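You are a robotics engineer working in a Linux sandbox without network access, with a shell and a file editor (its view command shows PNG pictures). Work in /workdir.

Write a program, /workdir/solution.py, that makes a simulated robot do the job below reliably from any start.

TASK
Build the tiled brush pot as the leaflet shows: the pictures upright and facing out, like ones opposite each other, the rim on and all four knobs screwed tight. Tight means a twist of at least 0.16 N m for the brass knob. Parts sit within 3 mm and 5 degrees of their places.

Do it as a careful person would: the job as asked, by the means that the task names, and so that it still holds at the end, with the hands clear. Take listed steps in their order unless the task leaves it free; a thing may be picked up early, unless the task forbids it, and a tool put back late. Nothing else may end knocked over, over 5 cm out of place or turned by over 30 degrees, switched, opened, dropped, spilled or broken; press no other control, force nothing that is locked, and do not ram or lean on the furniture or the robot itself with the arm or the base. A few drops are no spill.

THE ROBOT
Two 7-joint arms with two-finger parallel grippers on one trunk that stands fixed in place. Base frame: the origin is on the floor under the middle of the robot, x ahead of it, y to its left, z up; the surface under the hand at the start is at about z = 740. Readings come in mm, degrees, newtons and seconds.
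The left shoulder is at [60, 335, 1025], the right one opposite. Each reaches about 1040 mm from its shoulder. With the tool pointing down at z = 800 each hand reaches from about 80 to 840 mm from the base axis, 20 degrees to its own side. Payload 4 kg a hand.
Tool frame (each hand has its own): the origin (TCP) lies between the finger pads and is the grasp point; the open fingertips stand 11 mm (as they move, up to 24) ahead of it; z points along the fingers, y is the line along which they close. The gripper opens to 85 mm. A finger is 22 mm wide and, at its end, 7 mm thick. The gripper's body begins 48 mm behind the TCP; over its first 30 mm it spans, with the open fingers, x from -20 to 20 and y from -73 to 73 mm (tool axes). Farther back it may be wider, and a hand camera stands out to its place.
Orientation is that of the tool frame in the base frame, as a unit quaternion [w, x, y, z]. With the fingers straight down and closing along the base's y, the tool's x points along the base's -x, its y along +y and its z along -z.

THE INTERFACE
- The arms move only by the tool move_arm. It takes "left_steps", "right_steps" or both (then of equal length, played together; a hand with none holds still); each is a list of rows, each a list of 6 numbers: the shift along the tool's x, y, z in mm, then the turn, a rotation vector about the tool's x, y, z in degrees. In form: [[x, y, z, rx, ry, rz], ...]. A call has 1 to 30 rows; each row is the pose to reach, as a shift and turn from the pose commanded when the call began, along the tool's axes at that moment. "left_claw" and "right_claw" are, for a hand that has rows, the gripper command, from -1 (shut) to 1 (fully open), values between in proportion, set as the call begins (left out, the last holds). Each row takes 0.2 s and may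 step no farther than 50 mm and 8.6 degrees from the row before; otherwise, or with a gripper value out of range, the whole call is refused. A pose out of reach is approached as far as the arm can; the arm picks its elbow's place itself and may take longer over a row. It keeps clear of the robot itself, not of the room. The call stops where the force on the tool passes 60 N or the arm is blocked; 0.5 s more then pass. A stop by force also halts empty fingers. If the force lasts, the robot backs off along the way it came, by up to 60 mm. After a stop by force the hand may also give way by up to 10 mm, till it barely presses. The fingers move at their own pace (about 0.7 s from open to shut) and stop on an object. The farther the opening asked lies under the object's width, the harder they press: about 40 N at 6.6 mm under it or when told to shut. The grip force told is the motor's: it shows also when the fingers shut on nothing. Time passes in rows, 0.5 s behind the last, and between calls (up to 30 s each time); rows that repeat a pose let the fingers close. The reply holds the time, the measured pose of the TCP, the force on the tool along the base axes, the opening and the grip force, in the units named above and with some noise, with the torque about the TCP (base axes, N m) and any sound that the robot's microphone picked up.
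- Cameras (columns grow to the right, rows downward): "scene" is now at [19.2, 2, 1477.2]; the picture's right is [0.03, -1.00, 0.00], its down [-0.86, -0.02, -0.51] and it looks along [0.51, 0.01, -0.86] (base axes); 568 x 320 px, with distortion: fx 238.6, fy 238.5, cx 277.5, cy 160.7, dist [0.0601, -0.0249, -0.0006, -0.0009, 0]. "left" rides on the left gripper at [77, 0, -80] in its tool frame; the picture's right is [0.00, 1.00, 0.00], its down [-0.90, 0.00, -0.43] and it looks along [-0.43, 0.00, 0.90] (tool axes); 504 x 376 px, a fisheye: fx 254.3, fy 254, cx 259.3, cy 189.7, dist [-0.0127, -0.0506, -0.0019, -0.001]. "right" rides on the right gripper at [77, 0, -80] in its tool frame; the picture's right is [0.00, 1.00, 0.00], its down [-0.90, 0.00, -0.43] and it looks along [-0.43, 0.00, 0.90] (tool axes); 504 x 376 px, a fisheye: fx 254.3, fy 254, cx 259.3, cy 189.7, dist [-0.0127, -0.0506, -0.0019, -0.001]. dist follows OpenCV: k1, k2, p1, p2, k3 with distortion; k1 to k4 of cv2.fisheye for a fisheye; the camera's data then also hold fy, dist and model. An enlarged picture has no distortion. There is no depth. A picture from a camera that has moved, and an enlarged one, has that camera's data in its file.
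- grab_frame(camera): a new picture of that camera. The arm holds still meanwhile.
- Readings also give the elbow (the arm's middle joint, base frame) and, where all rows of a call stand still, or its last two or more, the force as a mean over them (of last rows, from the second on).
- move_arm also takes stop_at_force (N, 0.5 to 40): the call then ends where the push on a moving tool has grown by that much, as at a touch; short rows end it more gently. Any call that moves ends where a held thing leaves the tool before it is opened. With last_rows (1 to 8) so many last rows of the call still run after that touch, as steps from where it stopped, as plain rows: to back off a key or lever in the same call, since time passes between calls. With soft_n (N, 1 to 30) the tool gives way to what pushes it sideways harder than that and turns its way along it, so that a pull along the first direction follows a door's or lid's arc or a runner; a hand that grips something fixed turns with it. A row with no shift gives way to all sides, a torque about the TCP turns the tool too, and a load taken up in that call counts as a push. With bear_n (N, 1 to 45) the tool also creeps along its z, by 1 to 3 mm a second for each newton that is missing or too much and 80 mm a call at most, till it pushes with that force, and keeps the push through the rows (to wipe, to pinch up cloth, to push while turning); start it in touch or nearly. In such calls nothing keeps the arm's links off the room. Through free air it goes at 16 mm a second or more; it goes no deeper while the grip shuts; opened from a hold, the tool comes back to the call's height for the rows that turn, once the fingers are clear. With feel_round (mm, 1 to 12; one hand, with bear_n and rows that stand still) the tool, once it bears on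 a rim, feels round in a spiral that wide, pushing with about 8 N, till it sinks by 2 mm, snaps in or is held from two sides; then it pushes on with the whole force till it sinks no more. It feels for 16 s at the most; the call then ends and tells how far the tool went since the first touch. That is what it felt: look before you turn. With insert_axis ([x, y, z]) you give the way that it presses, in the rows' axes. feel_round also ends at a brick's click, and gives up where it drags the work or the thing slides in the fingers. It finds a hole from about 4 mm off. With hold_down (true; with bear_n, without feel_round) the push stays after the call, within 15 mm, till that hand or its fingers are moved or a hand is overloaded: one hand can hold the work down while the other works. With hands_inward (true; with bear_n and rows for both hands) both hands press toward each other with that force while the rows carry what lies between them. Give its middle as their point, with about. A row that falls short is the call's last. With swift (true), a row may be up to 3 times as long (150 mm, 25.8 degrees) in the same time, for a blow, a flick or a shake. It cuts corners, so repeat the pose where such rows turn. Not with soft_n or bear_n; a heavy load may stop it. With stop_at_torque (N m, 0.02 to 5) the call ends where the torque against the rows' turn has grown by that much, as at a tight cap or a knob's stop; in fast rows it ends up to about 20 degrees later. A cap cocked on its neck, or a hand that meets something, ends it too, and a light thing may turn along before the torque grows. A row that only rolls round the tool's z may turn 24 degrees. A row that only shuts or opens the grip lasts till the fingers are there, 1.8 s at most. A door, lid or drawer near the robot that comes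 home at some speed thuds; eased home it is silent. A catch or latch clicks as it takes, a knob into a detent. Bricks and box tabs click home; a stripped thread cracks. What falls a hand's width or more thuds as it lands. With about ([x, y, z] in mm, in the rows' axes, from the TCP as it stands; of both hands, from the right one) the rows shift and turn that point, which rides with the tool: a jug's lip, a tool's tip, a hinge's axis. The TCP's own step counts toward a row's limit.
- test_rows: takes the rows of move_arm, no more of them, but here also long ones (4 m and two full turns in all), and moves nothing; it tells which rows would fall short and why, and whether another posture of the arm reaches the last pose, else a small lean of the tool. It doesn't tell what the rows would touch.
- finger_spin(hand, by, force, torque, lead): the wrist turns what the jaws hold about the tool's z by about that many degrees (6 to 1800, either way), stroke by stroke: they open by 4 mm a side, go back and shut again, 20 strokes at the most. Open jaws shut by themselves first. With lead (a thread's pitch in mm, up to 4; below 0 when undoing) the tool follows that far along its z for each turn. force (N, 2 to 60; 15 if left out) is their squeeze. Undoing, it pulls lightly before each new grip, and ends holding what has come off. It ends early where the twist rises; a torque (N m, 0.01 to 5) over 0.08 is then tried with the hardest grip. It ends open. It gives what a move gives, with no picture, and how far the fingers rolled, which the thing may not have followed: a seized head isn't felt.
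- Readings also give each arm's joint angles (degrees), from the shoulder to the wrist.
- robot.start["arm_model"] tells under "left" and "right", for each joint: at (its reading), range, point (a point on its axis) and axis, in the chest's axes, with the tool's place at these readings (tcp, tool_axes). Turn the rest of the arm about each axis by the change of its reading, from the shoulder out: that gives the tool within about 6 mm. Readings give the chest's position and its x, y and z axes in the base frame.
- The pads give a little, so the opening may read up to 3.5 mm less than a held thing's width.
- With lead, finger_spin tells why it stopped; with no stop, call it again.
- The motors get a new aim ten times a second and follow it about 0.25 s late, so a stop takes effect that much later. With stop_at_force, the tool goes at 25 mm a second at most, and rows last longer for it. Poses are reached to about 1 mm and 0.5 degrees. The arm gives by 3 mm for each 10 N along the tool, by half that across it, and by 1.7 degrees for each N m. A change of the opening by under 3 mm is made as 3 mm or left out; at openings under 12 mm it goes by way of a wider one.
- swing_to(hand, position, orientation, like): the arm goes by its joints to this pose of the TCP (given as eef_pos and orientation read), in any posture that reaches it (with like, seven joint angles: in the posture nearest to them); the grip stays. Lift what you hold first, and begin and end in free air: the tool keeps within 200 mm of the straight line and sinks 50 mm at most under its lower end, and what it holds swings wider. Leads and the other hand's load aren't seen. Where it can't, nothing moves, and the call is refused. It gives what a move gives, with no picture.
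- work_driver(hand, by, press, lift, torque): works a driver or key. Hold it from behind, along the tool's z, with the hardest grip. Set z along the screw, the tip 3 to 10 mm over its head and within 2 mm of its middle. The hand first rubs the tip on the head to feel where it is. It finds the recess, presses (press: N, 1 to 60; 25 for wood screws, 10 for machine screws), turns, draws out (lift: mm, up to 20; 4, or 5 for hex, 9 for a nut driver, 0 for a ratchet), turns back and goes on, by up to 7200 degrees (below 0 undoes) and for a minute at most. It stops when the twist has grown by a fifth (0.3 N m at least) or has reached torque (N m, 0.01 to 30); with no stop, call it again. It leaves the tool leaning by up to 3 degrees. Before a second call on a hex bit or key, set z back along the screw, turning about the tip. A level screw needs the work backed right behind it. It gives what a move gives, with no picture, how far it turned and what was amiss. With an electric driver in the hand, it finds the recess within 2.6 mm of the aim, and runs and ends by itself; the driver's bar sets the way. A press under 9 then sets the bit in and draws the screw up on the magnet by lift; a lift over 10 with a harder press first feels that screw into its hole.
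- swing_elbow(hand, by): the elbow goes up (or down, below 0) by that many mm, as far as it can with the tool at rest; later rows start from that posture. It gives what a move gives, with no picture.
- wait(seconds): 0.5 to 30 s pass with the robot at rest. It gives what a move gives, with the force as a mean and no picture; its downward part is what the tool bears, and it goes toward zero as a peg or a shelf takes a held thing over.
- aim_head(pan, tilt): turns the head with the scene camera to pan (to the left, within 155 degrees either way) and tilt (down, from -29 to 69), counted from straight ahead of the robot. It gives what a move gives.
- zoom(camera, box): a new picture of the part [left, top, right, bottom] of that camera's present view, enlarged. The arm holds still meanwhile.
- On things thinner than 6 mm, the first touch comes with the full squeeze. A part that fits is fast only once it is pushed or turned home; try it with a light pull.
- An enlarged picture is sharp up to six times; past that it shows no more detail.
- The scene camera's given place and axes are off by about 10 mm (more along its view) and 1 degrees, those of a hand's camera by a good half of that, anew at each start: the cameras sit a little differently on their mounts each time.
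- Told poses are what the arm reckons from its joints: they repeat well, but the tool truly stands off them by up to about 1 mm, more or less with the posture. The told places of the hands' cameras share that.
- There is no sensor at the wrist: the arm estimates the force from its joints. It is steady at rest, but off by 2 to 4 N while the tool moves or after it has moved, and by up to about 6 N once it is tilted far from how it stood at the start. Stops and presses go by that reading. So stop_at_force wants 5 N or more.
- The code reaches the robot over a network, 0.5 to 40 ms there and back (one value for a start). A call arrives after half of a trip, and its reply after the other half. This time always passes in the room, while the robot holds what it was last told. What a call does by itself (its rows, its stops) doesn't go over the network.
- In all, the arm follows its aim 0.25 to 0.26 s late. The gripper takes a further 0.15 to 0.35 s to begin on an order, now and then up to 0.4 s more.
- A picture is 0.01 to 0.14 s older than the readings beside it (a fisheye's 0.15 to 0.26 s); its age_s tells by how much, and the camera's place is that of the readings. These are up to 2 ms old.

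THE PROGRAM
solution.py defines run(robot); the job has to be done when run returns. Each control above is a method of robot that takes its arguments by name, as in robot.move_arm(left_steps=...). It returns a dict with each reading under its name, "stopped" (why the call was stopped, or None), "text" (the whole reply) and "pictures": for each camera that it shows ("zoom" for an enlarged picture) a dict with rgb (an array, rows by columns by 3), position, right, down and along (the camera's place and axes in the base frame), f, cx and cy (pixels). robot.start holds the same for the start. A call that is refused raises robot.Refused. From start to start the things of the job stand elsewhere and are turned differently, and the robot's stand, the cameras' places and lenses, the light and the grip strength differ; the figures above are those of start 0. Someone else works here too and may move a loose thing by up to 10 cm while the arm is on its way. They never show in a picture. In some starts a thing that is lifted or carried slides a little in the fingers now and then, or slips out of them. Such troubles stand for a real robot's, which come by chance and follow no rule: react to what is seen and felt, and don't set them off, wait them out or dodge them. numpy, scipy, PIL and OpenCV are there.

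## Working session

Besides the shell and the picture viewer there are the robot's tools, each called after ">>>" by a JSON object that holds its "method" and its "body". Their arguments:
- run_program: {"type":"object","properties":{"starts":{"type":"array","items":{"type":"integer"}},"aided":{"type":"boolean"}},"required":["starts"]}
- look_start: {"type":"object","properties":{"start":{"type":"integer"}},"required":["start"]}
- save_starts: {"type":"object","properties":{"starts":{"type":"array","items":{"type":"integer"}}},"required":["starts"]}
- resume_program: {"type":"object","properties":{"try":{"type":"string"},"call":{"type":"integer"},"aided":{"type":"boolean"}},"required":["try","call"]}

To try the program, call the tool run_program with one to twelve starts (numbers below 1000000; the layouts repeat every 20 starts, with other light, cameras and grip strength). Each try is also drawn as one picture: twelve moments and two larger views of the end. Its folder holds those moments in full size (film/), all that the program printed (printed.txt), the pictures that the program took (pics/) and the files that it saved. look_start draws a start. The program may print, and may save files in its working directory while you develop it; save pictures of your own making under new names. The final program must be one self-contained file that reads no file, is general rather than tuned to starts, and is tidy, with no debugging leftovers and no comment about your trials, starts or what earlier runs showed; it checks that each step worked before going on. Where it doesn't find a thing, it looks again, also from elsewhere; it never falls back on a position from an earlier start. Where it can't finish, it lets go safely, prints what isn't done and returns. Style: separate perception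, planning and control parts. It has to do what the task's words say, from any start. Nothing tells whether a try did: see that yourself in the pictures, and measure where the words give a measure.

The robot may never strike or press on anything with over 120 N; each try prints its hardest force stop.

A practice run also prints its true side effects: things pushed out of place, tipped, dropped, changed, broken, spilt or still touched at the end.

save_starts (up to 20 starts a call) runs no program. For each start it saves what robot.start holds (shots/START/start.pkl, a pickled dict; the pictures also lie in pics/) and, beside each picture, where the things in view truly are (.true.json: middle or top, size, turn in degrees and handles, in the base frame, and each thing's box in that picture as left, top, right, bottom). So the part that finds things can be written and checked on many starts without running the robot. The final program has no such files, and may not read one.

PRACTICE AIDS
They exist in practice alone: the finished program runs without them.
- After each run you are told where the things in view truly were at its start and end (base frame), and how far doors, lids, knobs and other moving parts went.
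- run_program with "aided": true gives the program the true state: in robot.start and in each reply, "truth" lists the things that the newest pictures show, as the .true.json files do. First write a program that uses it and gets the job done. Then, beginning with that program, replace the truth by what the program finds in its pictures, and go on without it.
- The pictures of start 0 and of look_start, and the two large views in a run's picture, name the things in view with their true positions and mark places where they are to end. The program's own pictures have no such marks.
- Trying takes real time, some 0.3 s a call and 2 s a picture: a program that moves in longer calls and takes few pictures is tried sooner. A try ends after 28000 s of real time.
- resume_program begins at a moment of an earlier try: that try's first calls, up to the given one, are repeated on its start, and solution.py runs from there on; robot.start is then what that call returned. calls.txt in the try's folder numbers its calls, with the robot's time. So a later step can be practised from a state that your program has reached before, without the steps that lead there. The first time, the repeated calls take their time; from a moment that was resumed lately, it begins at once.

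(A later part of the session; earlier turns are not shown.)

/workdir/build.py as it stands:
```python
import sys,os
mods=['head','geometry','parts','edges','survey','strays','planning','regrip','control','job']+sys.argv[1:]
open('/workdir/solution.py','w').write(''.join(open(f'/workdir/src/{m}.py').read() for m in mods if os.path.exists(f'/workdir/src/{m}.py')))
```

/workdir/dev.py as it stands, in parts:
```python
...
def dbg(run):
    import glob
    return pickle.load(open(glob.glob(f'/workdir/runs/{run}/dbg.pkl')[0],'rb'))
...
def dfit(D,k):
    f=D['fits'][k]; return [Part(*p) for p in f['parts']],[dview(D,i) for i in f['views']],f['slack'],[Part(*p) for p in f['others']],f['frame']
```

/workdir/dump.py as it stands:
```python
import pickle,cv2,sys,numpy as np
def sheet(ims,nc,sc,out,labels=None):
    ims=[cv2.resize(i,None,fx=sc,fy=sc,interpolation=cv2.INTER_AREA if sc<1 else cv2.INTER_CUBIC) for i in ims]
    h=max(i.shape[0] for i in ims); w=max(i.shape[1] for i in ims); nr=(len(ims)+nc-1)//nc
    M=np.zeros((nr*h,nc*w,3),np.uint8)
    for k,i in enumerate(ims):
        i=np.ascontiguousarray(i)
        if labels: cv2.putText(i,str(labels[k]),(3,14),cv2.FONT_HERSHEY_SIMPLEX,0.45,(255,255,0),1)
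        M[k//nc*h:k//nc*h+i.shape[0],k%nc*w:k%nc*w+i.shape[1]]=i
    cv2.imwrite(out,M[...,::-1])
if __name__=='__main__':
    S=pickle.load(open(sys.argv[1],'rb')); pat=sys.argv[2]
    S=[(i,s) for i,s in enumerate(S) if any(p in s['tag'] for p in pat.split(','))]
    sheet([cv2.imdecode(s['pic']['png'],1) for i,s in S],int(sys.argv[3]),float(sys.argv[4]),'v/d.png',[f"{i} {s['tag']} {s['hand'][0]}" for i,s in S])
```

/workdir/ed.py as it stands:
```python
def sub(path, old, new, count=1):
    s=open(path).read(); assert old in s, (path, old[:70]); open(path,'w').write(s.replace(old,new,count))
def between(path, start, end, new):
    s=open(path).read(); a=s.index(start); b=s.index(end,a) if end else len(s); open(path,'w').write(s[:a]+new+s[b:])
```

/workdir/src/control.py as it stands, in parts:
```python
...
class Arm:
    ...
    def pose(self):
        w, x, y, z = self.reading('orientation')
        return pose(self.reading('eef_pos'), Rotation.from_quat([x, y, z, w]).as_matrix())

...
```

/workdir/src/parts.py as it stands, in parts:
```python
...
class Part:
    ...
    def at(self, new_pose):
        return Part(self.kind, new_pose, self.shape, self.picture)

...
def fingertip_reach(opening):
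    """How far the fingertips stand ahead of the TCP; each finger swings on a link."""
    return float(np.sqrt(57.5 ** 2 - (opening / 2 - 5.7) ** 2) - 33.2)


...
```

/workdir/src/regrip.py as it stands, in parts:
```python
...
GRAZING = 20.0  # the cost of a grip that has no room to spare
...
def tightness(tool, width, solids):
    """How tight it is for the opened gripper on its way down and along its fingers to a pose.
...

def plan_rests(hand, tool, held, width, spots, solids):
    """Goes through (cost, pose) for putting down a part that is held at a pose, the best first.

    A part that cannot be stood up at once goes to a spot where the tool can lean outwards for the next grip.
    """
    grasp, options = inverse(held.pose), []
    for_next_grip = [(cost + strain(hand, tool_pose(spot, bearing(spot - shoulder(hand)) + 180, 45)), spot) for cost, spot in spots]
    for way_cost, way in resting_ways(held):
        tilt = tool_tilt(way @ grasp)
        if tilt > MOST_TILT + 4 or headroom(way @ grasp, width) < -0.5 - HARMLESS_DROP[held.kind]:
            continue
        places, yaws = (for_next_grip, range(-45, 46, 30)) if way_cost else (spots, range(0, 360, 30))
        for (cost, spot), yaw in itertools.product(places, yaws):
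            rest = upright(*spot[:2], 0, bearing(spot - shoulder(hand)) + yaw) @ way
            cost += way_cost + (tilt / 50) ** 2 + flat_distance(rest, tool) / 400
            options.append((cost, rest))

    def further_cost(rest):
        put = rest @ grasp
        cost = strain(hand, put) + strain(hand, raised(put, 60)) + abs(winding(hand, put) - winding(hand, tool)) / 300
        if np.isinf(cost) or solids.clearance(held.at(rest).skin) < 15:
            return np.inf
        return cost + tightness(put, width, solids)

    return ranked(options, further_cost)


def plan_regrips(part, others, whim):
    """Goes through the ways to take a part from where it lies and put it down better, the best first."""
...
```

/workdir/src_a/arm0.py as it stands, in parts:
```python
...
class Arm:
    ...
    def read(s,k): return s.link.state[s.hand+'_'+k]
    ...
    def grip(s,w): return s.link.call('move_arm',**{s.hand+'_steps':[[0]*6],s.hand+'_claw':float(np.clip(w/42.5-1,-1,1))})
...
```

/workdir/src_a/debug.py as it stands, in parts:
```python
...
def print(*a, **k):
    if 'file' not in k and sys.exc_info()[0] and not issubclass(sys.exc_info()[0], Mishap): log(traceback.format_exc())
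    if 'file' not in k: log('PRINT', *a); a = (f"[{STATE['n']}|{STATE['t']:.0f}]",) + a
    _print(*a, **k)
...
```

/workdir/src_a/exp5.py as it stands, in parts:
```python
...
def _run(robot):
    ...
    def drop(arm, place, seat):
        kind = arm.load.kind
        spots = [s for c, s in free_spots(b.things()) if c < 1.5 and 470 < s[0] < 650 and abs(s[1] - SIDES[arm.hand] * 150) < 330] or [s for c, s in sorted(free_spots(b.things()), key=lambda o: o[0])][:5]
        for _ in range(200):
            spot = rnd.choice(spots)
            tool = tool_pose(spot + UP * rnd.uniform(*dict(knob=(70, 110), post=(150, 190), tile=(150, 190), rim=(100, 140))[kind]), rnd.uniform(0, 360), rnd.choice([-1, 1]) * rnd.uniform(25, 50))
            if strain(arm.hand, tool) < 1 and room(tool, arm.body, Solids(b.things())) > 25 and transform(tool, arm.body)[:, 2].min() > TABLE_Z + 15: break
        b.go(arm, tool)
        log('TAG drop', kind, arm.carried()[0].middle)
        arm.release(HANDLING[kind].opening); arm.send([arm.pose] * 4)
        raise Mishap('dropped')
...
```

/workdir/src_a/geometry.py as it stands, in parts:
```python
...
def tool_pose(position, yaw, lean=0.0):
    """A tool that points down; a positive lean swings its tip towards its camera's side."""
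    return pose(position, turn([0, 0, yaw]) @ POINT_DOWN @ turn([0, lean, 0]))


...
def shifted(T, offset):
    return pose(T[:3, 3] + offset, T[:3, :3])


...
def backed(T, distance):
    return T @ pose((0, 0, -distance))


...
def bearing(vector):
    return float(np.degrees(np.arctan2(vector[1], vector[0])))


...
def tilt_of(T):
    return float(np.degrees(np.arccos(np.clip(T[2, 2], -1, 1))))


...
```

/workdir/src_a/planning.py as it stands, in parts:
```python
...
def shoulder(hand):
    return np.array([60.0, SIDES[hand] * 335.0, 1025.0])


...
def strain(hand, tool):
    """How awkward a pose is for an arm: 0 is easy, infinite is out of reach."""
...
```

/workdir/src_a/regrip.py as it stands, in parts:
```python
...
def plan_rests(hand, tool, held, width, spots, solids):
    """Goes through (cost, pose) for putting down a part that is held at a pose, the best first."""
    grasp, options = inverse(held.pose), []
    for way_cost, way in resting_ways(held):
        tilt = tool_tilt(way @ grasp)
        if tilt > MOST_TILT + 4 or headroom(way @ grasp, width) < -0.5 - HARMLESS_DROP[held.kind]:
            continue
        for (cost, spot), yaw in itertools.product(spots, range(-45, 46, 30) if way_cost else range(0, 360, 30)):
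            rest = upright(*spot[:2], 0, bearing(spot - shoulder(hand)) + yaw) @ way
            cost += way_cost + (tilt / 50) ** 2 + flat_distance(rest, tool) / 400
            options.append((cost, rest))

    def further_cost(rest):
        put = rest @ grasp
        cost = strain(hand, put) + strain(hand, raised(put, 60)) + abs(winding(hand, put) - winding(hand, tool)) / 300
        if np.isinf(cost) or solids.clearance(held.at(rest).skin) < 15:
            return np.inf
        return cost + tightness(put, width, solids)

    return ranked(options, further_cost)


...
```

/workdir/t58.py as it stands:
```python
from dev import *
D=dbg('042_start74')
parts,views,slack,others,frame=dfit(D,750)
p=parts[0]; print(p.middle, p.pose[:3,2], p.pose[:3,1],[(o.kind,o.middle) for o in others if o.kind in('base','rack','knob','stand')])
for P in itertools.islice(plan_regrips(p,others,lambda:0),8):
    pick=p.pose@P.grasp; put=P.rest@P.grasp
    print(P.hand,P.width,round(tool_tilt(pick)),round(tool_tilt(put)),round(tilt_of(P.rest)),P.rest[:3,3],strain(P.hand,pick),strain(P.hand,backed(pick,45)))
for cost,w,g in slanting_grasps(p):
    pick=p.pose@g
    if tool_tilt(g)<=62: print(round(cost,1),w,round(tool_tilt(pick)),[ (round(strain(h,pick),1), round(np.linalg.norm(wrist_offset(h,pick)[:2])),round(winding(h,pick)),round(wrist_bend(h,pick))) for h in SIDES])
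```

```bash
cd /workdir && python - <<'E'
from ed import *
sub('src/regrip.py','''    for_next_grip = [(cost + strain(hand, tool_pose(spot, bearing(spot - shoulder(hand)) + 180, 45)), spot) for cost, spot in spots]
''','')
sub('src/regrip.py','''        places, yaws = (for_next_grip, range(-45, 46, 30)) if way_cost else (spots, range(0, 360, 30))
        for (cost, spot), yaw in itertools.product(places, yaws):
''','''        for (cost, spot), yaw in itertools.product(spots, range(-45, 46, 30) if way_cost else range(0, 360, 30)):
''')
sub('src/regrip.py','''    """Goes through (cost, pose) for putting down a part that is held at a pose, the best first.

    A part that cannot be stood up at once goes to a spot where the tool can lean outwards for the next grip.
    """
''','''    """Goes through (cost, pose) for putting down a part that is held at a pose, the best first."""
''')
sub('src/regrip.py','''        return cost + tightness(put, width, solids)
''','''        return cost + tightness(put, width, solids) + min(next_grip_cost(hand, held.at(rest), width, solids), GRAZING)
''')
sub('src/regrip.py','''def plan_rests(hand''','''def next_grip_cost(hand, part, width, solids):
    """How hard it will be to stand up a lying part, for which the tool has to lean over it from its top."""
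    if not 45 < tilt_of(part.pose) < 135:
        return 0.0
    tool = backed(tool_pose(part.middle, bearing(part.pose[:3, 2]), 45), fingertip_reach(width))
    return strain(hand, tool) + tightness(tool, width, solids)


def plan_rests(hand''')
E
export OMP_NUM_THREADS=1 OPENBLAS_NUM_THREADS=1; python t58.py | head -3;  time timeout 540 python t57.py knob 40
```

```text
[ 429.91 -425.11  743.57] [-1.   -0.03 -0.01] [ 0.01  0.   -1.  ] [('stand', array([491.33, 195.13, 757.41])), ('rack', array([ 443.09, -237.83,  758.75])), ('knob', array([ 557.34, -372.57,  748.78])), ('knob', array([ 658.61, -139.38,  749.07])), ('knob', array([680.71,  76.79, 748.8 ])), ('knob', array([445.77,  23.03, 749.16])), ('base', array([518. ,  30. , 809.5]))]
right 74.5 1 0 90 [ 472.07 -399.39  743.45] 0.04878306470065456 0.0
right 74.5 14 15 90 [ 472.07 -399.39  743.45] 0.0 0.0
12
(2, '037_start39', 'ok', 3, [[665.0, 30.0], ('l', 720.0, 290.0, 180), ('l', 604.0, 400.0, 90), ('l', 662.0, 400.0, 0)])
(12, '037_start24', 'ok', 3, [[728.0, -302.0], ('r', 546.0, -425.0, 180), ('r', 546.0, -425.0, 90), ('r', 546.0, -425.0, 0)])
[(('ok', 1), 10), (('ok', 2), 28), (('ok', 3), 2)]
real	3m35.616s
user	6m47.184s
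sys	0m7.738s
```

```bash
cd /workdir && export OMP_NUM_THREADS=1 OPENBLAS_NUM_THREADS=1; cat > t60.py <<'E'
from dev import *
D=dbg('042_start74')
parts,views,slack,others,frame=dfit(D,750)
for y in (-425,-480,-335,335):
  p=parts[0]; p=p.at(shifted(p.pose,(0,y+425,0)))
  for n in range(4):
    t0=time.time(); P=next(plan_regrips(p,others,lambda:0)); p=p.at(P.rest); print(y,P.hand,p.middle,round(tilt_of(p.pose)),round(time.time()-t0,1))
    if tilt_of(p.pose)<5: break
E
python t60.py; time timeout 300 python t57.py tile 60; time timeout 200 python t57.py post 40
```

```text
-425 right [ 430.   -425.    743.45] 90 0.7
-425 right [ 430.   -425.    789.05] 0 2.2
-480 right [ 430.   -425.    789.05] 0 1.0
-335 right [ 430.   -425.    743.45] 90 1.0
-335 right [ 430.   -425.    789.05] 0 2.2
335 left [720.   400.   743.45] 90 1.8
335 left [720.   400.   789.05] 0 1.0
12
12
[(('ok', 1), 32), (('ok', 2), 8)]
real	5m0.009s
user	0m0.418s
sys	0m0.091s

real	3m12.147s
user	6m8.834s
sys	0m6.484s
```

```bash
cd /workdir; pkill -f t57.py; export OMP_NUM_THREADS=1 OPENBLAS_NUM_THREADS=1; time timeout 560 python t57.py tile 44; sed -i 's/transform(tool, arm.body)\[/transform(tool, arm.body.skin)[/' src/exp5.py; python build.py debug exp5 && python -c "import ast;ast.parse(open('solution.py').read())" && echo built
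```

```text
12
[(('ok', 1), 33), (('ok', 2), 11)]
built
real	4m53.368s
user	9m26.922s
sys	0m12.798s
```

>>> {"method": "run_program", "body": {"starts": [74,71,77,68], "aided": true}}

```text
start 74: the program ran to its end; ended at 1345 s after 649 calls; force stops 0; side effects: none; picture: runs/043_start74/film.png
truly, at the start (base frame, mm): pot base middle [551.0, 63.0, 809.0], turned -99.0 degrees; grooved post middle [399.0, 201.0, 804.0], turned -94.0 degrees; tall fish tile middle [347.0, -231.0, 802.0], turned -90.0 degrees; grooved post middle [460.0, 197.0, 804.0], turned -4.0 degrees; tall flower tile middle [409.0, -231.0, 802.0], turned -90.0 degrees; grooved post middle [522.0, 193.0, 804.0], turned -94.0 degrees; tall fish tile middle [471.0, -231.0, 802.0], turned -90.0 degrees; grooved post middle [584.0, 190.0, 804.0], turned 176.0 degrees; tall flower tile middle [533.0, -231.0, 802.0], turned -90.0 degrees; square rim middle [569.0, 370.0, 746.0], turned -68.0 degrees; brass knob middle [681.0, 77.0, 749.0], turned 159.0 degrees; brass knob middle [558.0, -373.0, 749.0], turned -168.0 degrees; brass knob middle [446.0, 22.0, 749.0], turned 93.0 degrees; brass knob middle [659.0, -139.0, 749.0], turned -175.0 degrees; tile rack middle [440.0, -231.0, 759.0], turned -90.0 degrees; peg stand middle [491.0, 195.0, 757.0], turned -94.0 degrees
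truly, at the end (base frame, mm): 
[72|138] dropped
[162|332] RECOVERED knob
[174|360] dropped
[301|608] RECOVERED tile
[314|631] dropped
[351|722] the knob is not where it was
[447|929] RECOVERED knob
[461|959] dropped
[555|1147] RECOVERED post
[568|1170] dropped
[599|1242] RECOVERED knob
[612|1267] dropped
[649|1345] RECOVERED tile
end t 1344.7 calls 649 pictures 181 cpu 273 MB 501

start 71: the program ran to its end; ended at 1350 s after 640 calls; force stops 0; side effects: pot knob2 on the floor; picture: runs/043_start71/film.png
truly, at the start (base frame, mm): pot base middle [571.0, -9.0, 809.0], turned 108.0 degrees; grooved post middle [402.0, 127.0, 804.0], turned -86.0 degrees; tall fish tile middle [358.0, -265.0, 802.0], turned -95.0 degrees; grooved post middle [464.0, 132.0, 804.0], turned 4.0 degrees; tall flower tile middle [420.0, -271.0, 802.0], turned -95.0 degrees; grooved post middle [526.0, 137.0, 804.0], turned -86.0 degrees; tall fish tile middle [482.0, -276.0, 802.0], turned -95.0 degrees; grooved post middle [588.0, 142.0, 804.0], turned -176.0 degrees; tall flower tile middle [543.0, -282.0, 802.0], turned -95.0 degrees; square rim middle [525.0, 360.0, 746.0], turned 69.0 degrees; brass knob middle [401.0, -362.0, 749.0], turned 166.0 degrees; brass knob middle [403.0, -3.0, 749.0], turned 141.0 degrees; brass knob middle [469.0, -521.0, 749.0], turned -115.0 degrees; brass knob middle [456.0, -425.0, 749.0], turned -30.0 degrees; peg stand middle [495.0, 135.0, 757.0], turned -86.0 degrees; tile rack middle [451.0, -273.0, 759.0], turned -95.0 degrees
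truly, at the end (base frame, mm): pot base middle [571.0, -9.0, 809.0], turned 108.0 degrees; grooved post middle [402.0, 128.0, 804.0], turned -86.0 degrees; tall fish tile middle [664.0, -425.0, 790.0], turned -68.0 degrees; grooved post middle [720.0, 345.0, 792.0], turned -149.0 degrees; tall flower tile middle [420.0, -271.0, 802.0], turned -95.0 degrees; grooved post middle [526.0, 137.0, 804.0], turned -86.0 degrees; tall fish tile middle [481.0, -276.0, 802.0], turned -95.0 degrees; grooved post middle [588.0, 142.0, 804.0], turned -176.0 degrees; tall flower tile middle [543.0, -282.0, 802.0], turned -95.0 degrees; square rim middle [525.0, 360.0, 746.0], turned 69.0 degrees; brass knob middle [401.0, -362.0, 749.0], turned 166.0 degrees; brass knob middle [403.0, 0.0, 749.0], turned 143.0 degrees; brass knob middle [154.0, 492.0, 10.0], turned -159.0 degrees; brass knob middle [489.0, -427.0, 749.0], turned -177.0 degrees; tile rack middle [451.0, -273.0, 759.0], turned -95.0 degrees; leaflet middle [807.0, -17.0, 873.0], turned -100.0 degrees
[71|131] the fingers did not shut on the knob
[102|203] RECOVERED knob
[117|235] dropped
[195|405] RECOVERED tile
[208|427] dropped
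[301|615] RECOVERED knob
[314|644] dropped
[361|744] the post slipped out of the fingers
[426|880] RECOVERED post
[442|916] dropped
[519|1087] the knob slipped out of the fingers
[584|1223] missing
[640|1350] missing
[640|1350] FAILED knob
end t 1349.7 calls 640 pictures 198 cpu 326 MB 476

start 77: the program ran to its end; ended at 1493 s after 762 calls; force stops 0; side effects: none; picture: runs/043_start77/film.png
truly, at the start (base frame, mm): pot base middle [576.0, -54.0, 809.0], turned -66.0 degrees; grooved post middle [466.0, 117.0, 804.0], turned -99.0 degrees; tall fish tile middle [393.0, -235.0, 802.0], turned -87.0 degrees; grooved post middle [527.0, 107.0, 804.0], turned -9.0 degrees; tall flower tile middle [455.0, -232.0, 802.0], turned -87.0 degrees; grooved post middle [589.0, 98.0, 804.0], turned -99.0 degrees; tall fish tile middle [516.0, -229.0, 802.0], turned -87.0 degrees; grooved post middle [650.0, 88.0, 804.0], turned 171.0 degrees; tall flower tile middle [578.0, -226.0, 802.0], turned -87.0 degrees; square rim middle [589.0, 241.0, 746.0], turned -177.0 degrees; brass knob middle [353.0, -118.0, 749.0], turned -128.0 degrees; brass knob middle [586.0, -442.0, 749.0], turned -44.0 degrees; brass knob middle [469.0, -494.0, 749.0], turned 33.0 degrees; brass knob middle [667.0, -259.0, 749.0], turned 118.0 degrees; tile rack middle [486.0, -231.0, 759.0], turned -87.0 degrees; peg stand middle [558.0, 102.0, 757.0], turned -99.0 degrees
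truly, at the end (base frame, mm): pot base middle [576.0, -54.0, 809.0], turned -66.0 degrees; grooved post middle [430.0, 399.0, 792.0], turned 40.0 degrees; tall fish tile middle [473.0, -321.0, 790.0], turned -75.0 degrees; grooved post middle [527.0, 107.0, 804.0], turned -9.0 degrees; tall flower tile middle [497.0, 314.0, 790.0], turned -159.0 degrees; grooved post middle [588.0, 98.0, 804.0], turned -99.0 degrees; tall fish tile middle [516.0, -229.0, 802.0], turned -87.0 degrees; grooved post middle [650.0, 88.0, 804.0], turned 171.0 degrees; tall flower tile middle [578.0, -226.0, 802.0], turned -87.0 degrees; square rim middle [589.0, 241.0, 746.0], turned -177.0 degrees; brass knob middle [353.0, -118.0, 749.0], turned -128.0 degrees; brass knob middle [586.0, -442.0, 749.0], turned -44.0 degrees; brass knob middle [469.0, -494.0, 749.0], turned 33.0 degrees; brass knob middle [718.0, -423.0, 749.0], turned -97.0 degrees; tile rack middle [485.0, -231.0, 759.0], turned -87.0 degrees; leaflet middle [838.0, -43.0, 873.0], turned -97.0 degrees
[72|133] dropped
[136|264] RECOVERED knob
[149|294] dropped
[206|406] RECOVERED tile
[219|430] dropped
[346|676] RECOVERED knob
[360|709] dropped
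[466|920] the left arm did not arrive: out of reach
[468|921] the left arm did not arrive: out of reach
[611|1185] RECOVERED post
[627|1224] dropped
[721|1409] RECOVERED knob
[734|1440] dropped
[762|1493] RECOVERED tile
end t 1492.8 calls 762 pictures 197 cpu 276 MB 480

start 68: the program ran to its end; ended at 981 s after 463 calls; force stops 0; side effects: pot knob3 on the floor; picture: runs/043_start68/film.png
truly, at the start (base frame, mm): pot base middle [635.0, -57.0, 809.0], turned -52.0 degrees; grooved post middle [445.0, 117.0, 804.0], turned -95.0 degrees; tall fish tile middle [535.0, -254.0, 802.0], turned -87.0 degrees; grooved post middle [507.0, 111.0, 804.0], turned -5.0 degrees; tall flower tile middle [596.0, -251.0, 802.0], turned -87.0 degrees; grooved post middle [569.0, 106.0, 804.0], turned -95.0 degrees; tall fish tile middle [658.0, -248.0, 802.0], turned -87.0 degrees; grooved post middle [631.0, 100.0, 804.0], turned 175.0 degrees; tall flower tile middle [720.0, -244.0, 802.0], turned -87.0 degrees; square rim middle [523.0, 261.0, 746.0], turned 57.0 degrees; brass knob middle [504.0, -39.0, 749.0], turned -128.0 degrees; brass knob middle [428.0, -225.0, 749.0], turned 21.0 degrees; brass knob middle [439.0, -297.0, 749.0], turned 82.0 degrees; brass knob middle [449.0, -444.0, 749.0], turned 85.0 degrees; tile rack middle [627.0, -249.0, 759.0], turned -87.0 degrees; peg stand middle [538.0, 109.0, 757.0], turned -95.0 degrees
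truly, at the end (base frame, mm): pot base middle [635.0, -57.0, 809.0], turned -52.0 degrees; grooved post middle [445.0, 117.0, 804.0], turned -95.0 degrees; tall fish tile middle [608.0, -353.0, 790.0], turned -93.0 degrees; grooved post middle [507.0, 111.0, 804.0], turned -5.0 degrees; tall flower tile middle [597.0, -247.0, 802.0], turned -88.0 degrees; grooved post middle [569.0, 106.0, 804.0], turned -95.0 degrees; tall fish tile middle [659.0, -245.0, 802.0], turned -88.0 degrees; grooved post middle [631.0, 100.0, 804.0], turned 175.0 degrees; tall flower tile middle [721.0, -243.0, 802.0], turned -89.0 degrees; square rim middle [523.0, 261.0, 746.0], turned 57.0 degrees; brass knob middle [504.0, -39.0, 749.0], turned -128.0 degrees; brass knob middle [428.0, -225.0, 749.0], turned 21.0 degrees; brass knob middle [439.0, -297.0, 749.0], turned 82.0 degrees; brass knob middle [858.0, -817.0, 10.0], turned -161.0 degrees; tile rack middle [628.0, -245.0, 759.0], turned -89.0 degrees; unfired yellow dish middle [434.0, 540.0, 750.0], turned -83.0 degrees
[74|130] dropped
[118|234] the fingers did not shut on the knob
[211|418] RECOVERED knob
[225|448] dropped
[275|548] RECOVERED tile
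[288|571] dropped
[349|713] missing
[399|829] missing
[463|981] missing
[463|981] FAILED knob
end t 981.1 calls 463 pictures 158 cpu 216 MB 492
```

```bash
cd /workdir && awk -F'[][|]' '$2>=485 && $2<=521' runs/043_start71/log.txt | grep -v "fit#" | cut -c1-230; echo; awk -F'[][|]' '$2>=455 && $2<=472' runs/043_start77/log.txt | grep -v "fit#" | cut -c1-230
```

```text
[485|1006]       move_a r 4 {} [ 693.4 -282.3  884.4] F [-0.6 -0.1 -2.5] w 20.8 g 43.0 j [-33  45 -38 100 -20   8  79] Mz 0.13  | knob [ 11.6   7.3 -18.4] z851 y136 t90 base[108.0]
[486|1010]       move_a r 9 {} [416.9 -92.2 883.2] F [-0.8  0.  -1.2] w 20.8 g 42.0 j [ 27  38 -48 126 -94 -69  30] Mz -0.11  | knob [ 13.1  -3.8 -18.2] z851 y81 t91 base[108.0]
[487|1011]       move_a r 6 {} [417.  -92.7 808.7] F [-1.  -0.4 -0.7] w 20.8 g 43.0 j [ 32  50 -41 128 -84 -71  17] Mz 0.04  | knob [ 13.   -3.3 -17.7] z777 y80 t91 base[108.0]
[489|1013]       move_a r 4 {} [417.  -91.2 780.5] F [-1.5 -0.7 -2. ] w 20.8 g 43.0 j [ 34  54 -39 128 -79 -72  13] Mz -0.02  | knob [ 13.   -3.8 -18.5] z748 y81 t91 base[108.0]
[490|1015]       move_a r 12 {'stop_at_force': 6.0} [417.5 -90.5 768.8] F [-2.2 -0.5 -0.8] w 20.8 g 43.0 j [ 34  56 -38 128 -78 -72  12] Mz -0.11 STOP | knob [ 13.5  -3.5 -17.8] z737 y79 t90 base[108.0]
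[491|1016]       move_a r 6 {'stop_at_force': 6.0} [417.3 -90.7 768.8] F [-2.6 -0.1 -1. ] w 20.8 g 43.0 j [ 34  56 -38 128 -78 -72  12] Mz -0.17 STOP 
[492|1018]       move_a r 1 {} [415.7 -91.9 769.7] F [-2.6 -0.1 -2.1] w 20.8 g 43.0 j [ 34  56 -38 128 -78 -72  11] Mz -0.03  | knob [ 13.3  -3.1 -18.7] z737 y80 t91 base[108.0]
[493|1019]       move_a r 1 {'right_claw': -0.2752941176470588} [416.1 -91.4 769.8] F [-2.6 -0.3 -2. ] w 30.4 g 0.0 j [ 34  56 -38 128 -78 -72  11] Mz 0.02  
[494|1020]       move_a r 6 {} [386.3 -83.8 802.4] F [-0.3  0.2 -1.1] w 30.4 g 0.0 j [ 38  50 -41 129 -86 -72  13] Mz -0.13  
[495|1024]       move_a r 16 {} [ 385.6  -82.4 1085. ] F [-1.4  0.  -0.4] w 30.4 g 0.0 j [  15   12  -61  108 -124  -75   70] Mz -0.06  
[496|1033]       swing_ r 0 {} [ 420.2 -539.8 1084.9] F [ 0.3  0.5 -0.4] w 30.4 g 0.0 j [-34  14  -5  82   1  83 138] Mz -0.13  
[497|1037]       move_a r 18 {} [ 385.4  -83.5 1085.8] F [-0.9 -1.  -0.5] w 30.4 g 0.0 j [ 45  12  10  84  -2  82 -48] Mz 0.08  
[498|1039]       move_a r 8 {} [386.2 -84.3 979.9] F [ 0.1  0.6 -0.2] w 30.4 g 0.0 j [ 46  17  12  98  -3  64 -46] Mz 0.02  
[498|1039] > examine knob None [428.7 -95.6 750.8] tilt 90
[499|1041]       move_a r 5 {} [298.   20.2 980. ] F [ 0.7 -0.3  0.2] w 30.4 g 0.0 j [ 61  19   7  96  -2  65 -67] Mz 0.12  
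[500|1043]       move_a r 5 {} [298.2  18.9 938.9] F [ 0.7  0.  -0.6] w 30.4 g 0.0 j [ 60  21   7 100  -3  58 -67] Mz -0.02  
[502|1046]       move_a r 12 {} [518.8 -20.7 939.1] F [-0.2  0.  -1.6] w 30.4 g 0.0 j [ 46  39  23  72 -15  71 -97] Mz -0.04  
[504|1048]       move_a r 8 {} [ 352.9 -114.7  939.1] F [ 0.8 -1.4 -1.4] w 30.4 g 0.0 j [  56   15   25  111   -8   54 -102] Mz -0.03  
[505|1048] REC knob None [429.4 -93.9 750.4] tilt 88 [142, 143, 144] | truth ('brass knob', [430.0, -94.0, 750.0], 88, 74.0)
[505|1048] < examine True
[505|1048] < put_down 
[505|1048] < set_right True
[505|1048] > set_right knob None [429.4 -93.9 750.4] tilt 88
[506|1057]       move_a r 5 {} [ 352.4 -114.9 1085.6] F [ 1.  -0.5 -0.5] w 30.4 g 0.0 j [  57    6   25   92   -3   81 -107] Mz -0.1  
[507|1063]       move_a r 27 {} [ 420.6 -540.4 1085.7] F [ 0.5 -1.4 -0.5] w 30.4 g 0.0 j [  0  16  42  83 -11  84 152] Mz -0.08  
[508|1063]    ! test_rows ['every row is in reach']
[509|1074]       move_a l 16 {} [ 386.2  -75.  1083.4] F [-0.9  1.3 -3. ] w 33.6 g 0.0 j [ 30  12 -45 105  59  49  79] Mz -0.19  
[510|1078]       move_a l 15 {} [386.7 -73.2 802.3] F [-1.3  0.  -0.3] w 33.6 g 0.0 j [ 44  48 -32 125 118  57  13] Mz -0.1  
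[512|1079]       move_a l 1 {} [392.7 -78.2 794.3] F [-2.2  1.1  1. ] w 33.6 g 0.0 j [ 45  50 -31 123 118  57  14] Mz -0.19  
[513|1081]       move_a l 8 {'stop_at_force': 8.0} [415.2 -85.9 770.3] F [-1.5 -0.1 -0.3] w 33.6 g 0.0 j [ 44  54 -29 120 122  56  14] Mz -0.14  
[514|1082]       move_a l 1 {'left_claw': -1.0} [415.1 -86.  770.4] F [-1.5  0.1 -0.4] w 20.8 g 42.0 j [ 44  54 -29 120 122  56  14] Mz -0.16  
[515|1084]       move_a l 6 {} [414.8 -86.2 790.3] F [ 1.4  1.3 -3.5] w 20.8 g 43.0 j [ 43  51 -30 121 120  55  16] Mz -0.29  
[515|1084] > put_down 
[517|1084]    ! test_rows ['every row is in reach']
[518|1086]       move_a l 3 {} [414.3 -86.7 850.4] F [-2.4  1.3 -2.6] w 0.0 g 35.0 j [ 42  41 -31 120 110  49  26] Mz -0.14 STOP 
[518|1086]    ! move_arm ['stopped in row 3 (left hand): the held thing left the tool; the commanded pose is now the measured one']
[519|1087]       move_a l 1 {'left_claw': -0.10588235294117643} [414.3 -86.8 850.3] F [-2.5  1.4 -2.5] w 38.1 g 0.0 j [ 42  41 -31 120 110  49  26] Mz -0.14  
[519|1087]    ! move_arm ['heard: thud']
[519|1087] PRINT the knob slipped out of the fingers
[519|1087] > take_stock 
[520|1089]       move_a l 7 {} [ 413.8  -86.5 1085.7] F [-0.2  1.1 -1.6] w 38.1 g 0.0 j [ 31  15 -42 102  60  49  82] Mz -0.18  
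[521|1092]       move_a l 14 {} [ 492.3  364.7 1083.7] F [ 1.5 -1.5 -0.2] w 38.1 g 0.0 j [-24  19 -29  78   9  84 152] Mz 0.09  

[455|902]       move_a l 1 {} [424.  384.2 850.7] F [-1.2 -1.  -1.4] w 23.9 g 28.0 j [-108  -62 -103  127  -37   25  -49] Mz -0.28  
[456|906]       move_a l 14 {} [435.8 349.  850. ] F [-1.6  1.6 -2.4] w 23.9 g 28.0 j [-175  -60 -130   81  -42  105    8] Mz 0.17  | post [ -5.8  -5.  -17. ] z821 y136 t90 base[-66.0]
[457|907]       move_a l 5 {} [435.5 350.6 807.7] F [-2.   1.7  0.8] w 23.9 g 28.0 j [-175  -66 -129   81  -46  103    9] Mz 0.32  | post [ -5.5  -5.6 -16.7] z779 y137 t90 base[-66.0]
[459|909]       move_a l 5 {} [435.8 350.5 777.4] F [-3.5  1.5  0.5] w 23.9 g 28.0 j [-175  -69 -130   81  -48  101   11] Mz 0.46  | post [ -5.8  -5.5 -16.4] z749 y136 t90 base[-66.0]
[460|911]       move_a l 11 {'stop_at_force': 6.0} [435.8 349.9 768.5] F [-2.7  0.6  1.5] w 23.9 g 28.0 j [-175  -70 -129   81  -49  101   11] Mz 0.16 STOP | post [ -5.8  -5.9 -16.5] z740 y137 t90 base[-66.0]
[461|912]       move_a l 7 {'stop_at_force': 6.0} [435.8 349.9 768.5] F [-2.9  0.7  1.5] w 23.9 g 28.0 j [-175  -70 -129   81  -49  101   11] Mz 0.17 STOP | post [ -5.8  -5.9 -16.5] z740 y137 t90 base[-66.0]
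[462|913]       move_a l 1 {} [435.8 349.9 768.5] F [-2.9  0.6  1.5] w 23.9 g 28.0 j [-175  -70 -129   81  -49  101   11] Mz 0.18  | post [ -5.8  -5.9 -16.5] z740 y137 t90 base[-66.0]
[463|914]       move_a l 1 {'left_claw': -0.20235294117647062} [435.8 349.9 768.5] F [-2.9  0.6  1.3] w 34.6 g 0.0 j [-175  -70 -129   81  -49  101   11] Mz 0.17  | post [ -5.8  -5.9 -16.5] z740 y137 t90 base[-66.0]
[464|916]       move_a l 6 {} [458.1 373.1 801.2] F [-4.   2.  -1.1] w 34.6 g 0.0 j [-175  -73 -119   73  -53  112   13] Mz 0.3  
[465|919]       move_a l 16 {} [457.6 371.3 980.1] F [-2.3  1.4 -0.9] w 34.6 g 0.0 j [-175  -50 -123   72  -40  117    4] Mz 0.1  
[465|919]    ! move_arm ['left hand out of reach, approached as far as the arm can: row 11 (row 11: joint 1, 6 at its end (1 is at the shoulder); short by 20.0 mm and 0.0 degrees)']
[466|920]       move_a l 4 {} [456.  370.2 987.9] F [-2.6  1.5 -0.7] w 34.6 g 0.0 j [-175  -49 -122   72  -40  118    4] Mz 0.09  
[466|920]    ! move_arm ['left hand out of reach, approached as far as the arm can: row 1 (row 1: joint 1, 6 at its end (1 is at the shoulder); short by 10.0 mm and 0.0 degrees)']
[466|920] PRINT the left arm did not arrive: out of reach
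[466|920] > take_stock 
[467|920]       move_a l 6 {} [455.  369.4 998.5] F [-2.8  1.3  0.2] w 34.6 g 0.0 j [-175  -48 -123   71  -39  118    3] Mz -0.02  
[467|920]    ! move_arm ['left hand out of reach, approached as far as the arm can: row 2 (row 2: joint 1, 6 at its end (1 is at the shoulder); short by 19.0 mm and 0.0 degrees)']
[468|921]       move_a l 4 {} [ 454.1  368.5 1005. ] F [-2.9  2.   0. ] w 34.6 g 0.0 j [-175  -46 -125   71  -38  117    1] Mz 0.13  
[468|921]    ! move_arm ['left hand out of reach, approached as far as the arm can: row 1 (row 1: joint 1, 6 at its end (1 is at the shoulder); short by 8.0 mm and 0.0 degrees)']
[468|921] PRINT the left arm did not arrive: out of reach
[468|921] > take_stock 
[469|922]       move_a l 6 {} [ 453.6  366.8 1011.8] F [-3.6  2.1 -0.6] w 34.6 g 0.0 j [-174  -45 -124   71  -38  117    1] Mz 0.18  
[469|922]    ! move_arm ['left hand out of reach, approached as far as the arm can: row 2 (row 2: joint 1, 6 at its end (1 is at the shoulder); short by 17.0 mm and 0.0 degrees)']
[470|930]       swing_ l 0 {} [ 420.2  539.8 1084.7] F [-1.1 -0.5  0.4] w 34.6 g 0.0 j [-36  14  -8  82   2  83 138] Mz -0.05  
[471|932]       move_a l 10 {} [ 428.   340.8 1085.5] F [1.8 0.4 0.8] w 34.6 g 0.0 j [-22   9 -23  90   3  81 156] Mz 0.08  
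```

```bash
cd /workdir && awk -F'[][|]' '$2>=395 && $2<=456' runs/043_start77/log.txt | grep -v "fit#" | cut -c1-200
```

```text
[395|792]       move_a l 15 {} [ 419.4  540.1 1084.9] F [-1.8 -1.3 -1.1] w 85.1 g 0.0 j [ -3  15  37  83  -9  83 150] Mz -0.08  
[396|792]    ! test_rows ['left hand would fall short: row 3, 4, 12, 13 (row 3: joint 6 at its end (1 is at the shoulder); short by 18.0 mm and 15.0 degrees; another posture of the arm reaches the ']
[397|792]    ! test_rows ['left hand would fall short: row 3, 4, 12, 13 (row 3: joint 6 at its end (1 is at the shoulder); short by 22.0 mm and 19.0 degrees; another posture of the arm reaches the ']
[398|792]    ! test_rows ['left hand would fall short: row 3, 4, 12, 13 (row 3: joint 6 at its end (1 is at the shoulder); short by 25.0 mm and 22.0 degrees; another posture of the arm reaches the ']
[399|792]    ! test_rows ['left hand would fall short: row 12 (row 12: joint 6, 7 at its end (1 is at the shoulder); short by 2.0 mm and 6.0 degrees; another posture of the arm reaches the last pos']
[400|792]    ! test_rows ['left hand would fall short: row 12 (row 12: joint 6, 7 at its end (1 is at the shoulder); short by 2.0 mm and 6.0 degrees; another posture of the arm reaches the last pos']
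[401|792]    ! test_rows ['left hand would fall short: row 12 (row 12: joint 6, 7 at its end (1 is at the shoulder); short by 2.0 mm and 6.0 degrees; another posture of the arm reaches the last pos']
[402|792]    ! test_rows ['left hand would fall short: row 3, 4, 5, 12, 13 (row 3: joint 6 at its end (1 is at the shoulder); short by 25.0 mm and 23.0 degrees; another posture of the arm reaches t']
[403|792]    ! test_rows ['left hand would fall short: row 3, 4, 5, 12, 13 (row 3: joint 6 at its end (1 is at the shoulder); short by 26.0 mm and 25.0 degrees; another posture of the arm reaches t']
[404|792]    ! test_rows ['left hand would fall short: row 12, 13 (row 12: joint 6, 7 at its end (1 is at the shoulder); short by 2.0 mm and 13.0 degrees; another posture of the arm reaches the las']
[405|792]    ! test_rows ['left hand would fall short: row 3, 4, 5, 12, 13 (row 3: joint 6 at its end (1 is at the shoulder); short by 26.0 mm and 25.0 degrees; another posture of the arm reaches t']
[406|792]    ! test_rows ['left hand would fall short: row 12, 13 (row 12: joint 6, 7 at its end (1 is at the shoulder); short by 2.0 mm and 15.0 degrees; another posture of the arm reaches the las']
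[407|792]    ! test_rows ['left hand would fall short: row 12, 13 (row 12: joint 6, 7 at its end (1 is at the shoulder); short by 2.0 mm and 13.0 degrees; another posture of the arm reaches the las']
[408|792]    ! test_rows ['left hand would fall short: row 12, 13 (row 12: joint 6, 7 at its end (1 is at the shoulder); short by 2.0 mm and 14.0 degrees; another posture of the arm reaches the las']
[409|792]    ! test_rows ['left hand would fall short: row 12, 13 (row 12: joint 6, 7 at its end (1 is at the shoulder); short by 2.0 mm and 14.0 degrees; another posture of the arm reaches the las']
[410|792]    ! test_rows ['every row is in reach']
[411|808]       move_a l 1 {'left_claw': -0.19999999999999996} [ 419.4  540.  1084.9] F [-1.8 -1.6 -1.4] w 33.8 g 0.0 j [ -3  15  37  83  -9  83 150] Mz -0.07  
[412|813]       move_a l 24 {} [ 410.2  299.8 1085. ] F [-1.5  1.4 -1.5] w 33.8 g 0.0 j [ 26  27  60  83 -32 111 -18] Mz 0.02  
[413|817]       move_a l 15 {} [409.7 298.5 807.5] F [-1.5  0.2 -0.2] w 33.8 g 0.0 j [ 19  50  49 106 -49  78   4] Mz 0.2  | post [  5.3   7.5 -55.5] z740 y142 t90 base[-66.0]
[415|817]       move_a l 1 {} [406.2 296.4 798.6] F [-2.2 -0.1  0.4] w 33.8 g 0.0 j [ 19  51  48 106 -49  77   4] Mz 0.14  | post [  8.8   9.6 -46.6] z740 y142 t90 base[-66.0]
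[416|820]       move_a l 9 {'stop_at_force': 8.0} [395.7 281.3 767.8] F [-1.   0.  -1.4] w 33.8 g 0.0 j [ 19  54  45 109 -53  73   7] Mz 0.12  
[417|821]       move_a l 1 {'left_claw': -1.0} [395.7 282.4 768.1] F [-1.  -0.4 -0.4] w 23.9 g 27.0 j [ 19  54  45 109 -53  73   7] Mz 0.11  
[418|823]       move_a l 6 {} [396.1 282.1 788.7] F [-2.3 -0.4 -3.1] w 23.9 g 28.0 j [ 20  51  47 109 -51  74   5] Mz -0.02  
[418|823] > put_down 
[420|823]    ! test_rows ['every row is in reach']
[421|824]       move_a l 1 {} [396.  282.3 816.8] F [-2.2  1.7 -0.5] w 23.9 g 28.0 j [ 21  48  49 109 -48  77   3] Mz 0.12  
[422|827]       move_a l 14 {} [424.9 385.1 817.1] F [ 1.4 -1.4 -0.3] w 23.9 g 28.0 j [ 84  89  80 129 -53  31 -51] Mz 0.0  
[423|828]       move_a l 3 {} [425.3 384.8 802.3] F [ 0.1 -1.4 -1.2] w 23.9 g 28.0 j [ 84  91  77 128 -55  30 -52] Mz -0.07  
[425|830]       move_a l 5 {} [425.4 385.2 772.3] F [ 0.3 -2.2  0.7] w 23.9 g 28.0 j [ 83  93  73 127 -58  29 -54] Mz 0.06  
[426|832]       move_a l 12 {'stop_at_force': 6.0} [425.6 384.3 762.3] F [ 1.9 -1.8  1. ] w 23.9 g 28.0 j [ 83  95  72 126 -58  30 -55] Mz 0.26 STOP 
[427|834]       move_a l 7 {'stop_at_force': 6.0} [424.9 384.4 762.1] F [ 1.8 -1.6  0.7] w 23.9 g 28.0 j [ 83  94  72 126 -58  29 -55] Mz 0.16 STOP 
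[428|834]       move_a l 1 {} [425.  384.3 762.1] F [ 1.8 -1.4  0.5] w 23.9 g 28.0 j [ 83  94  72 126 -58  29 -55] Mz 0.16  
[429|836]       move_a l 1 {'left_claw': -0.20235294117647062} [425.2 384.5 762.4] F [ 2.4 -1.5  0.2] w 33.8 g 0.0 j [ 83  94  72 126 -58  29 -54] Mz 0.26  
[430|837]       move_a l 6 {} [411.  348.7 785.7] F [ 1.5  0.8 -0.9] w 33.8 g 0.0 j [ 90  93  77 125 -51  37 -60] Mz -0.21  
[431|840]       move_a l 6 {} [410.5 347.7 979.7] F [-0.6 -1.4 -0.8] w 33.8 g 0.0 j [ 92  75 104 124 -28  47 -50] Mz -0.4  
[432|843]       move_a l 12 {} [411.3 348.3 979.3] F [-0.4 -0.7  0.2] w 33.8 g 0.0 j [ 58  29  89 110 -31  72 -27] Mz -0.04  
[432|843] > examine post None [429.9 399.3 792.6] tilt 0
[433|848]       move_a l 25 {} [560.2 474.  978.7] F [ 0.3 -0.4  0.1] w 33.8 g 0.0 j [  1  33  31  76 -17  74 134] Mz -0.07  
[434|850]       move_a l 5 {} [559.4 473.9 939.9] F [ 0.1 -1.   0.3] w 33.8 g 0.0 j [  1  35  29  81 -17  68 136] Mz -0.02  
[436|852]       move_a l 8 {} [375.6 379.9 940.2] F [-0.4 -0.9  0.2] w 33.8 g 0.0 j [ 21  10  35 118  -7  53 108] Mz -0.04  
[438|858]       move_a l 26 {} [355.  420.3 939.8] F [-0.3 -1.4  1.3] w 33.8 g 0.0 j [ 41  15  72 121 -18  55 -34] Mz -0.12  
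[439|858] REC post None [430.2 398.7 793.1] tilt 180 [121, 122, 123] | truth ('grooved post', [431.0, 399.0, 793.0], 180, 160.0)
[439|858] < examine True
[439|858] < put_down 
[439|858] < set_right True
[439|858] > set_right post None [430.2 398.7 793.1] tilt 180
[440|860]       move_a l 5 {} [ 354.5  420.2 1085.8] F [-1.4 -1.7 -0.5] w 33.8 g 0.0 j [ 60  -7  71 101   7  80 -65] Mz -0.09  
[441|866]       move_a l 27 {} [ 420.2  539.6 1084.1] F [-2.4 -0.6 -0.3] w 33.8 g 0.0 j [101 -48  76  84  47 104  93] Mz -0.1  
[442|873]       swing_ l 0 {} [ 420.   539.4 1084.8] F [-1.2 -0.8  0.8] w 33.8 g 0.0 j [-34  14  -5  82   1  82 138] Mz -0.11  
[443|873]    ! test_rows ['every row is in reach']
[444|892]       move_a l 26 {} [ 413.4  354.7 1085.6] F [ 1.2 -1.5 -0.1] w 33.8 g 0.0 j [-91 -48 -70 108 -12  60 -50] Mz -0.02  
[445|895]       move_a l 14 {} [414.  353.  832.8] F [1.6 0.8 1.7] w 33.8 g 0.0 j [-103  -64 -104  127  -38   27  -53] Mz 0.04  
[447|896]       move_a l 1 {} [416.3 362.2 824.5] F [1.1 0.2 0.9] w 33.8 g 0.0 j [-105  -65 -106  127  -39   25  -53] Mz -0.03  
[448|898]       move_a l 8 {'stop_at_force': 8.0} [424.6 383.8 800.8] F [-0.2 -0.7 -0.3] w 33.8 g 0.0 j [-112  -65 -112  128  -43   18  -50] Mz -0.21  
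[449|899]       move_a l 1 {'left_claw': -1.0} [424.6 383.8 800.8] F [-0.4 -0.9  0. ] w 23.9 g 28.0 j [-112  -65 -112  128  -43   18  -50] Mz -0.26  
[450|901]       move_a l 6 {} [424.7 383.8 820.2] F [ 0.3 -0.1 -1.3] w 23.9 g 28.0 j [-110  -64 -108  128  -40   21  -49] Mz -0.25  
[450|901] > put_down 
[452|901]    ! test_rows ['left hand would fall short: row 4, 5 (row 4: joint 1, 6 at its end (1 is at the shoulder); short by 8.0 mm and 7.0 degrees; another posture of the arm reaches the last po']
[453|901]    ! test_rows ['left hand would fall short: row 4, 5 (row 4: joint 1, 6 at its end (1 is at the shoulder); short by 3.0 mm and 3.0 degrees; another posture of the arm reaches the last po']
[454|901]    ! test_rows ['every row is in reach']
[455|902]       move_a l 1 {} [424.  384.2 850.7] F [-1.2 -1.  -1.4] w 23.9 g 28.0 j [-108  -62 -103  127  -37   25  -49] Mz -0.28  
[456|906]       move_a l 14 {} [435.8 349.  850. ] F [-1.6  1.6 -2.4] w 23.9 g 28.0 j [-175  -60 -130   81  -42  105    8] Mz 0.17  | post [ -5.8  -5.  -17. ] z821 y136 t90 base[-66.0]
```

```bash
cd /workdir && python build.py && python -m pyflakes solution.py 2>&1 | head; python -c "import solution" && wc -l solution.py && grep -n "open(\|pickle\|truth\|LOG\|log(" solution.py | grep -v "np.log\|opening" ; awk 'length>130' solution.py | wc -l; cp solution.py final_b.py; rm -rf src_b; cp -r src src_b
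```

```text
python3.13: No module named pyflakes
2522 solution.py
0
```

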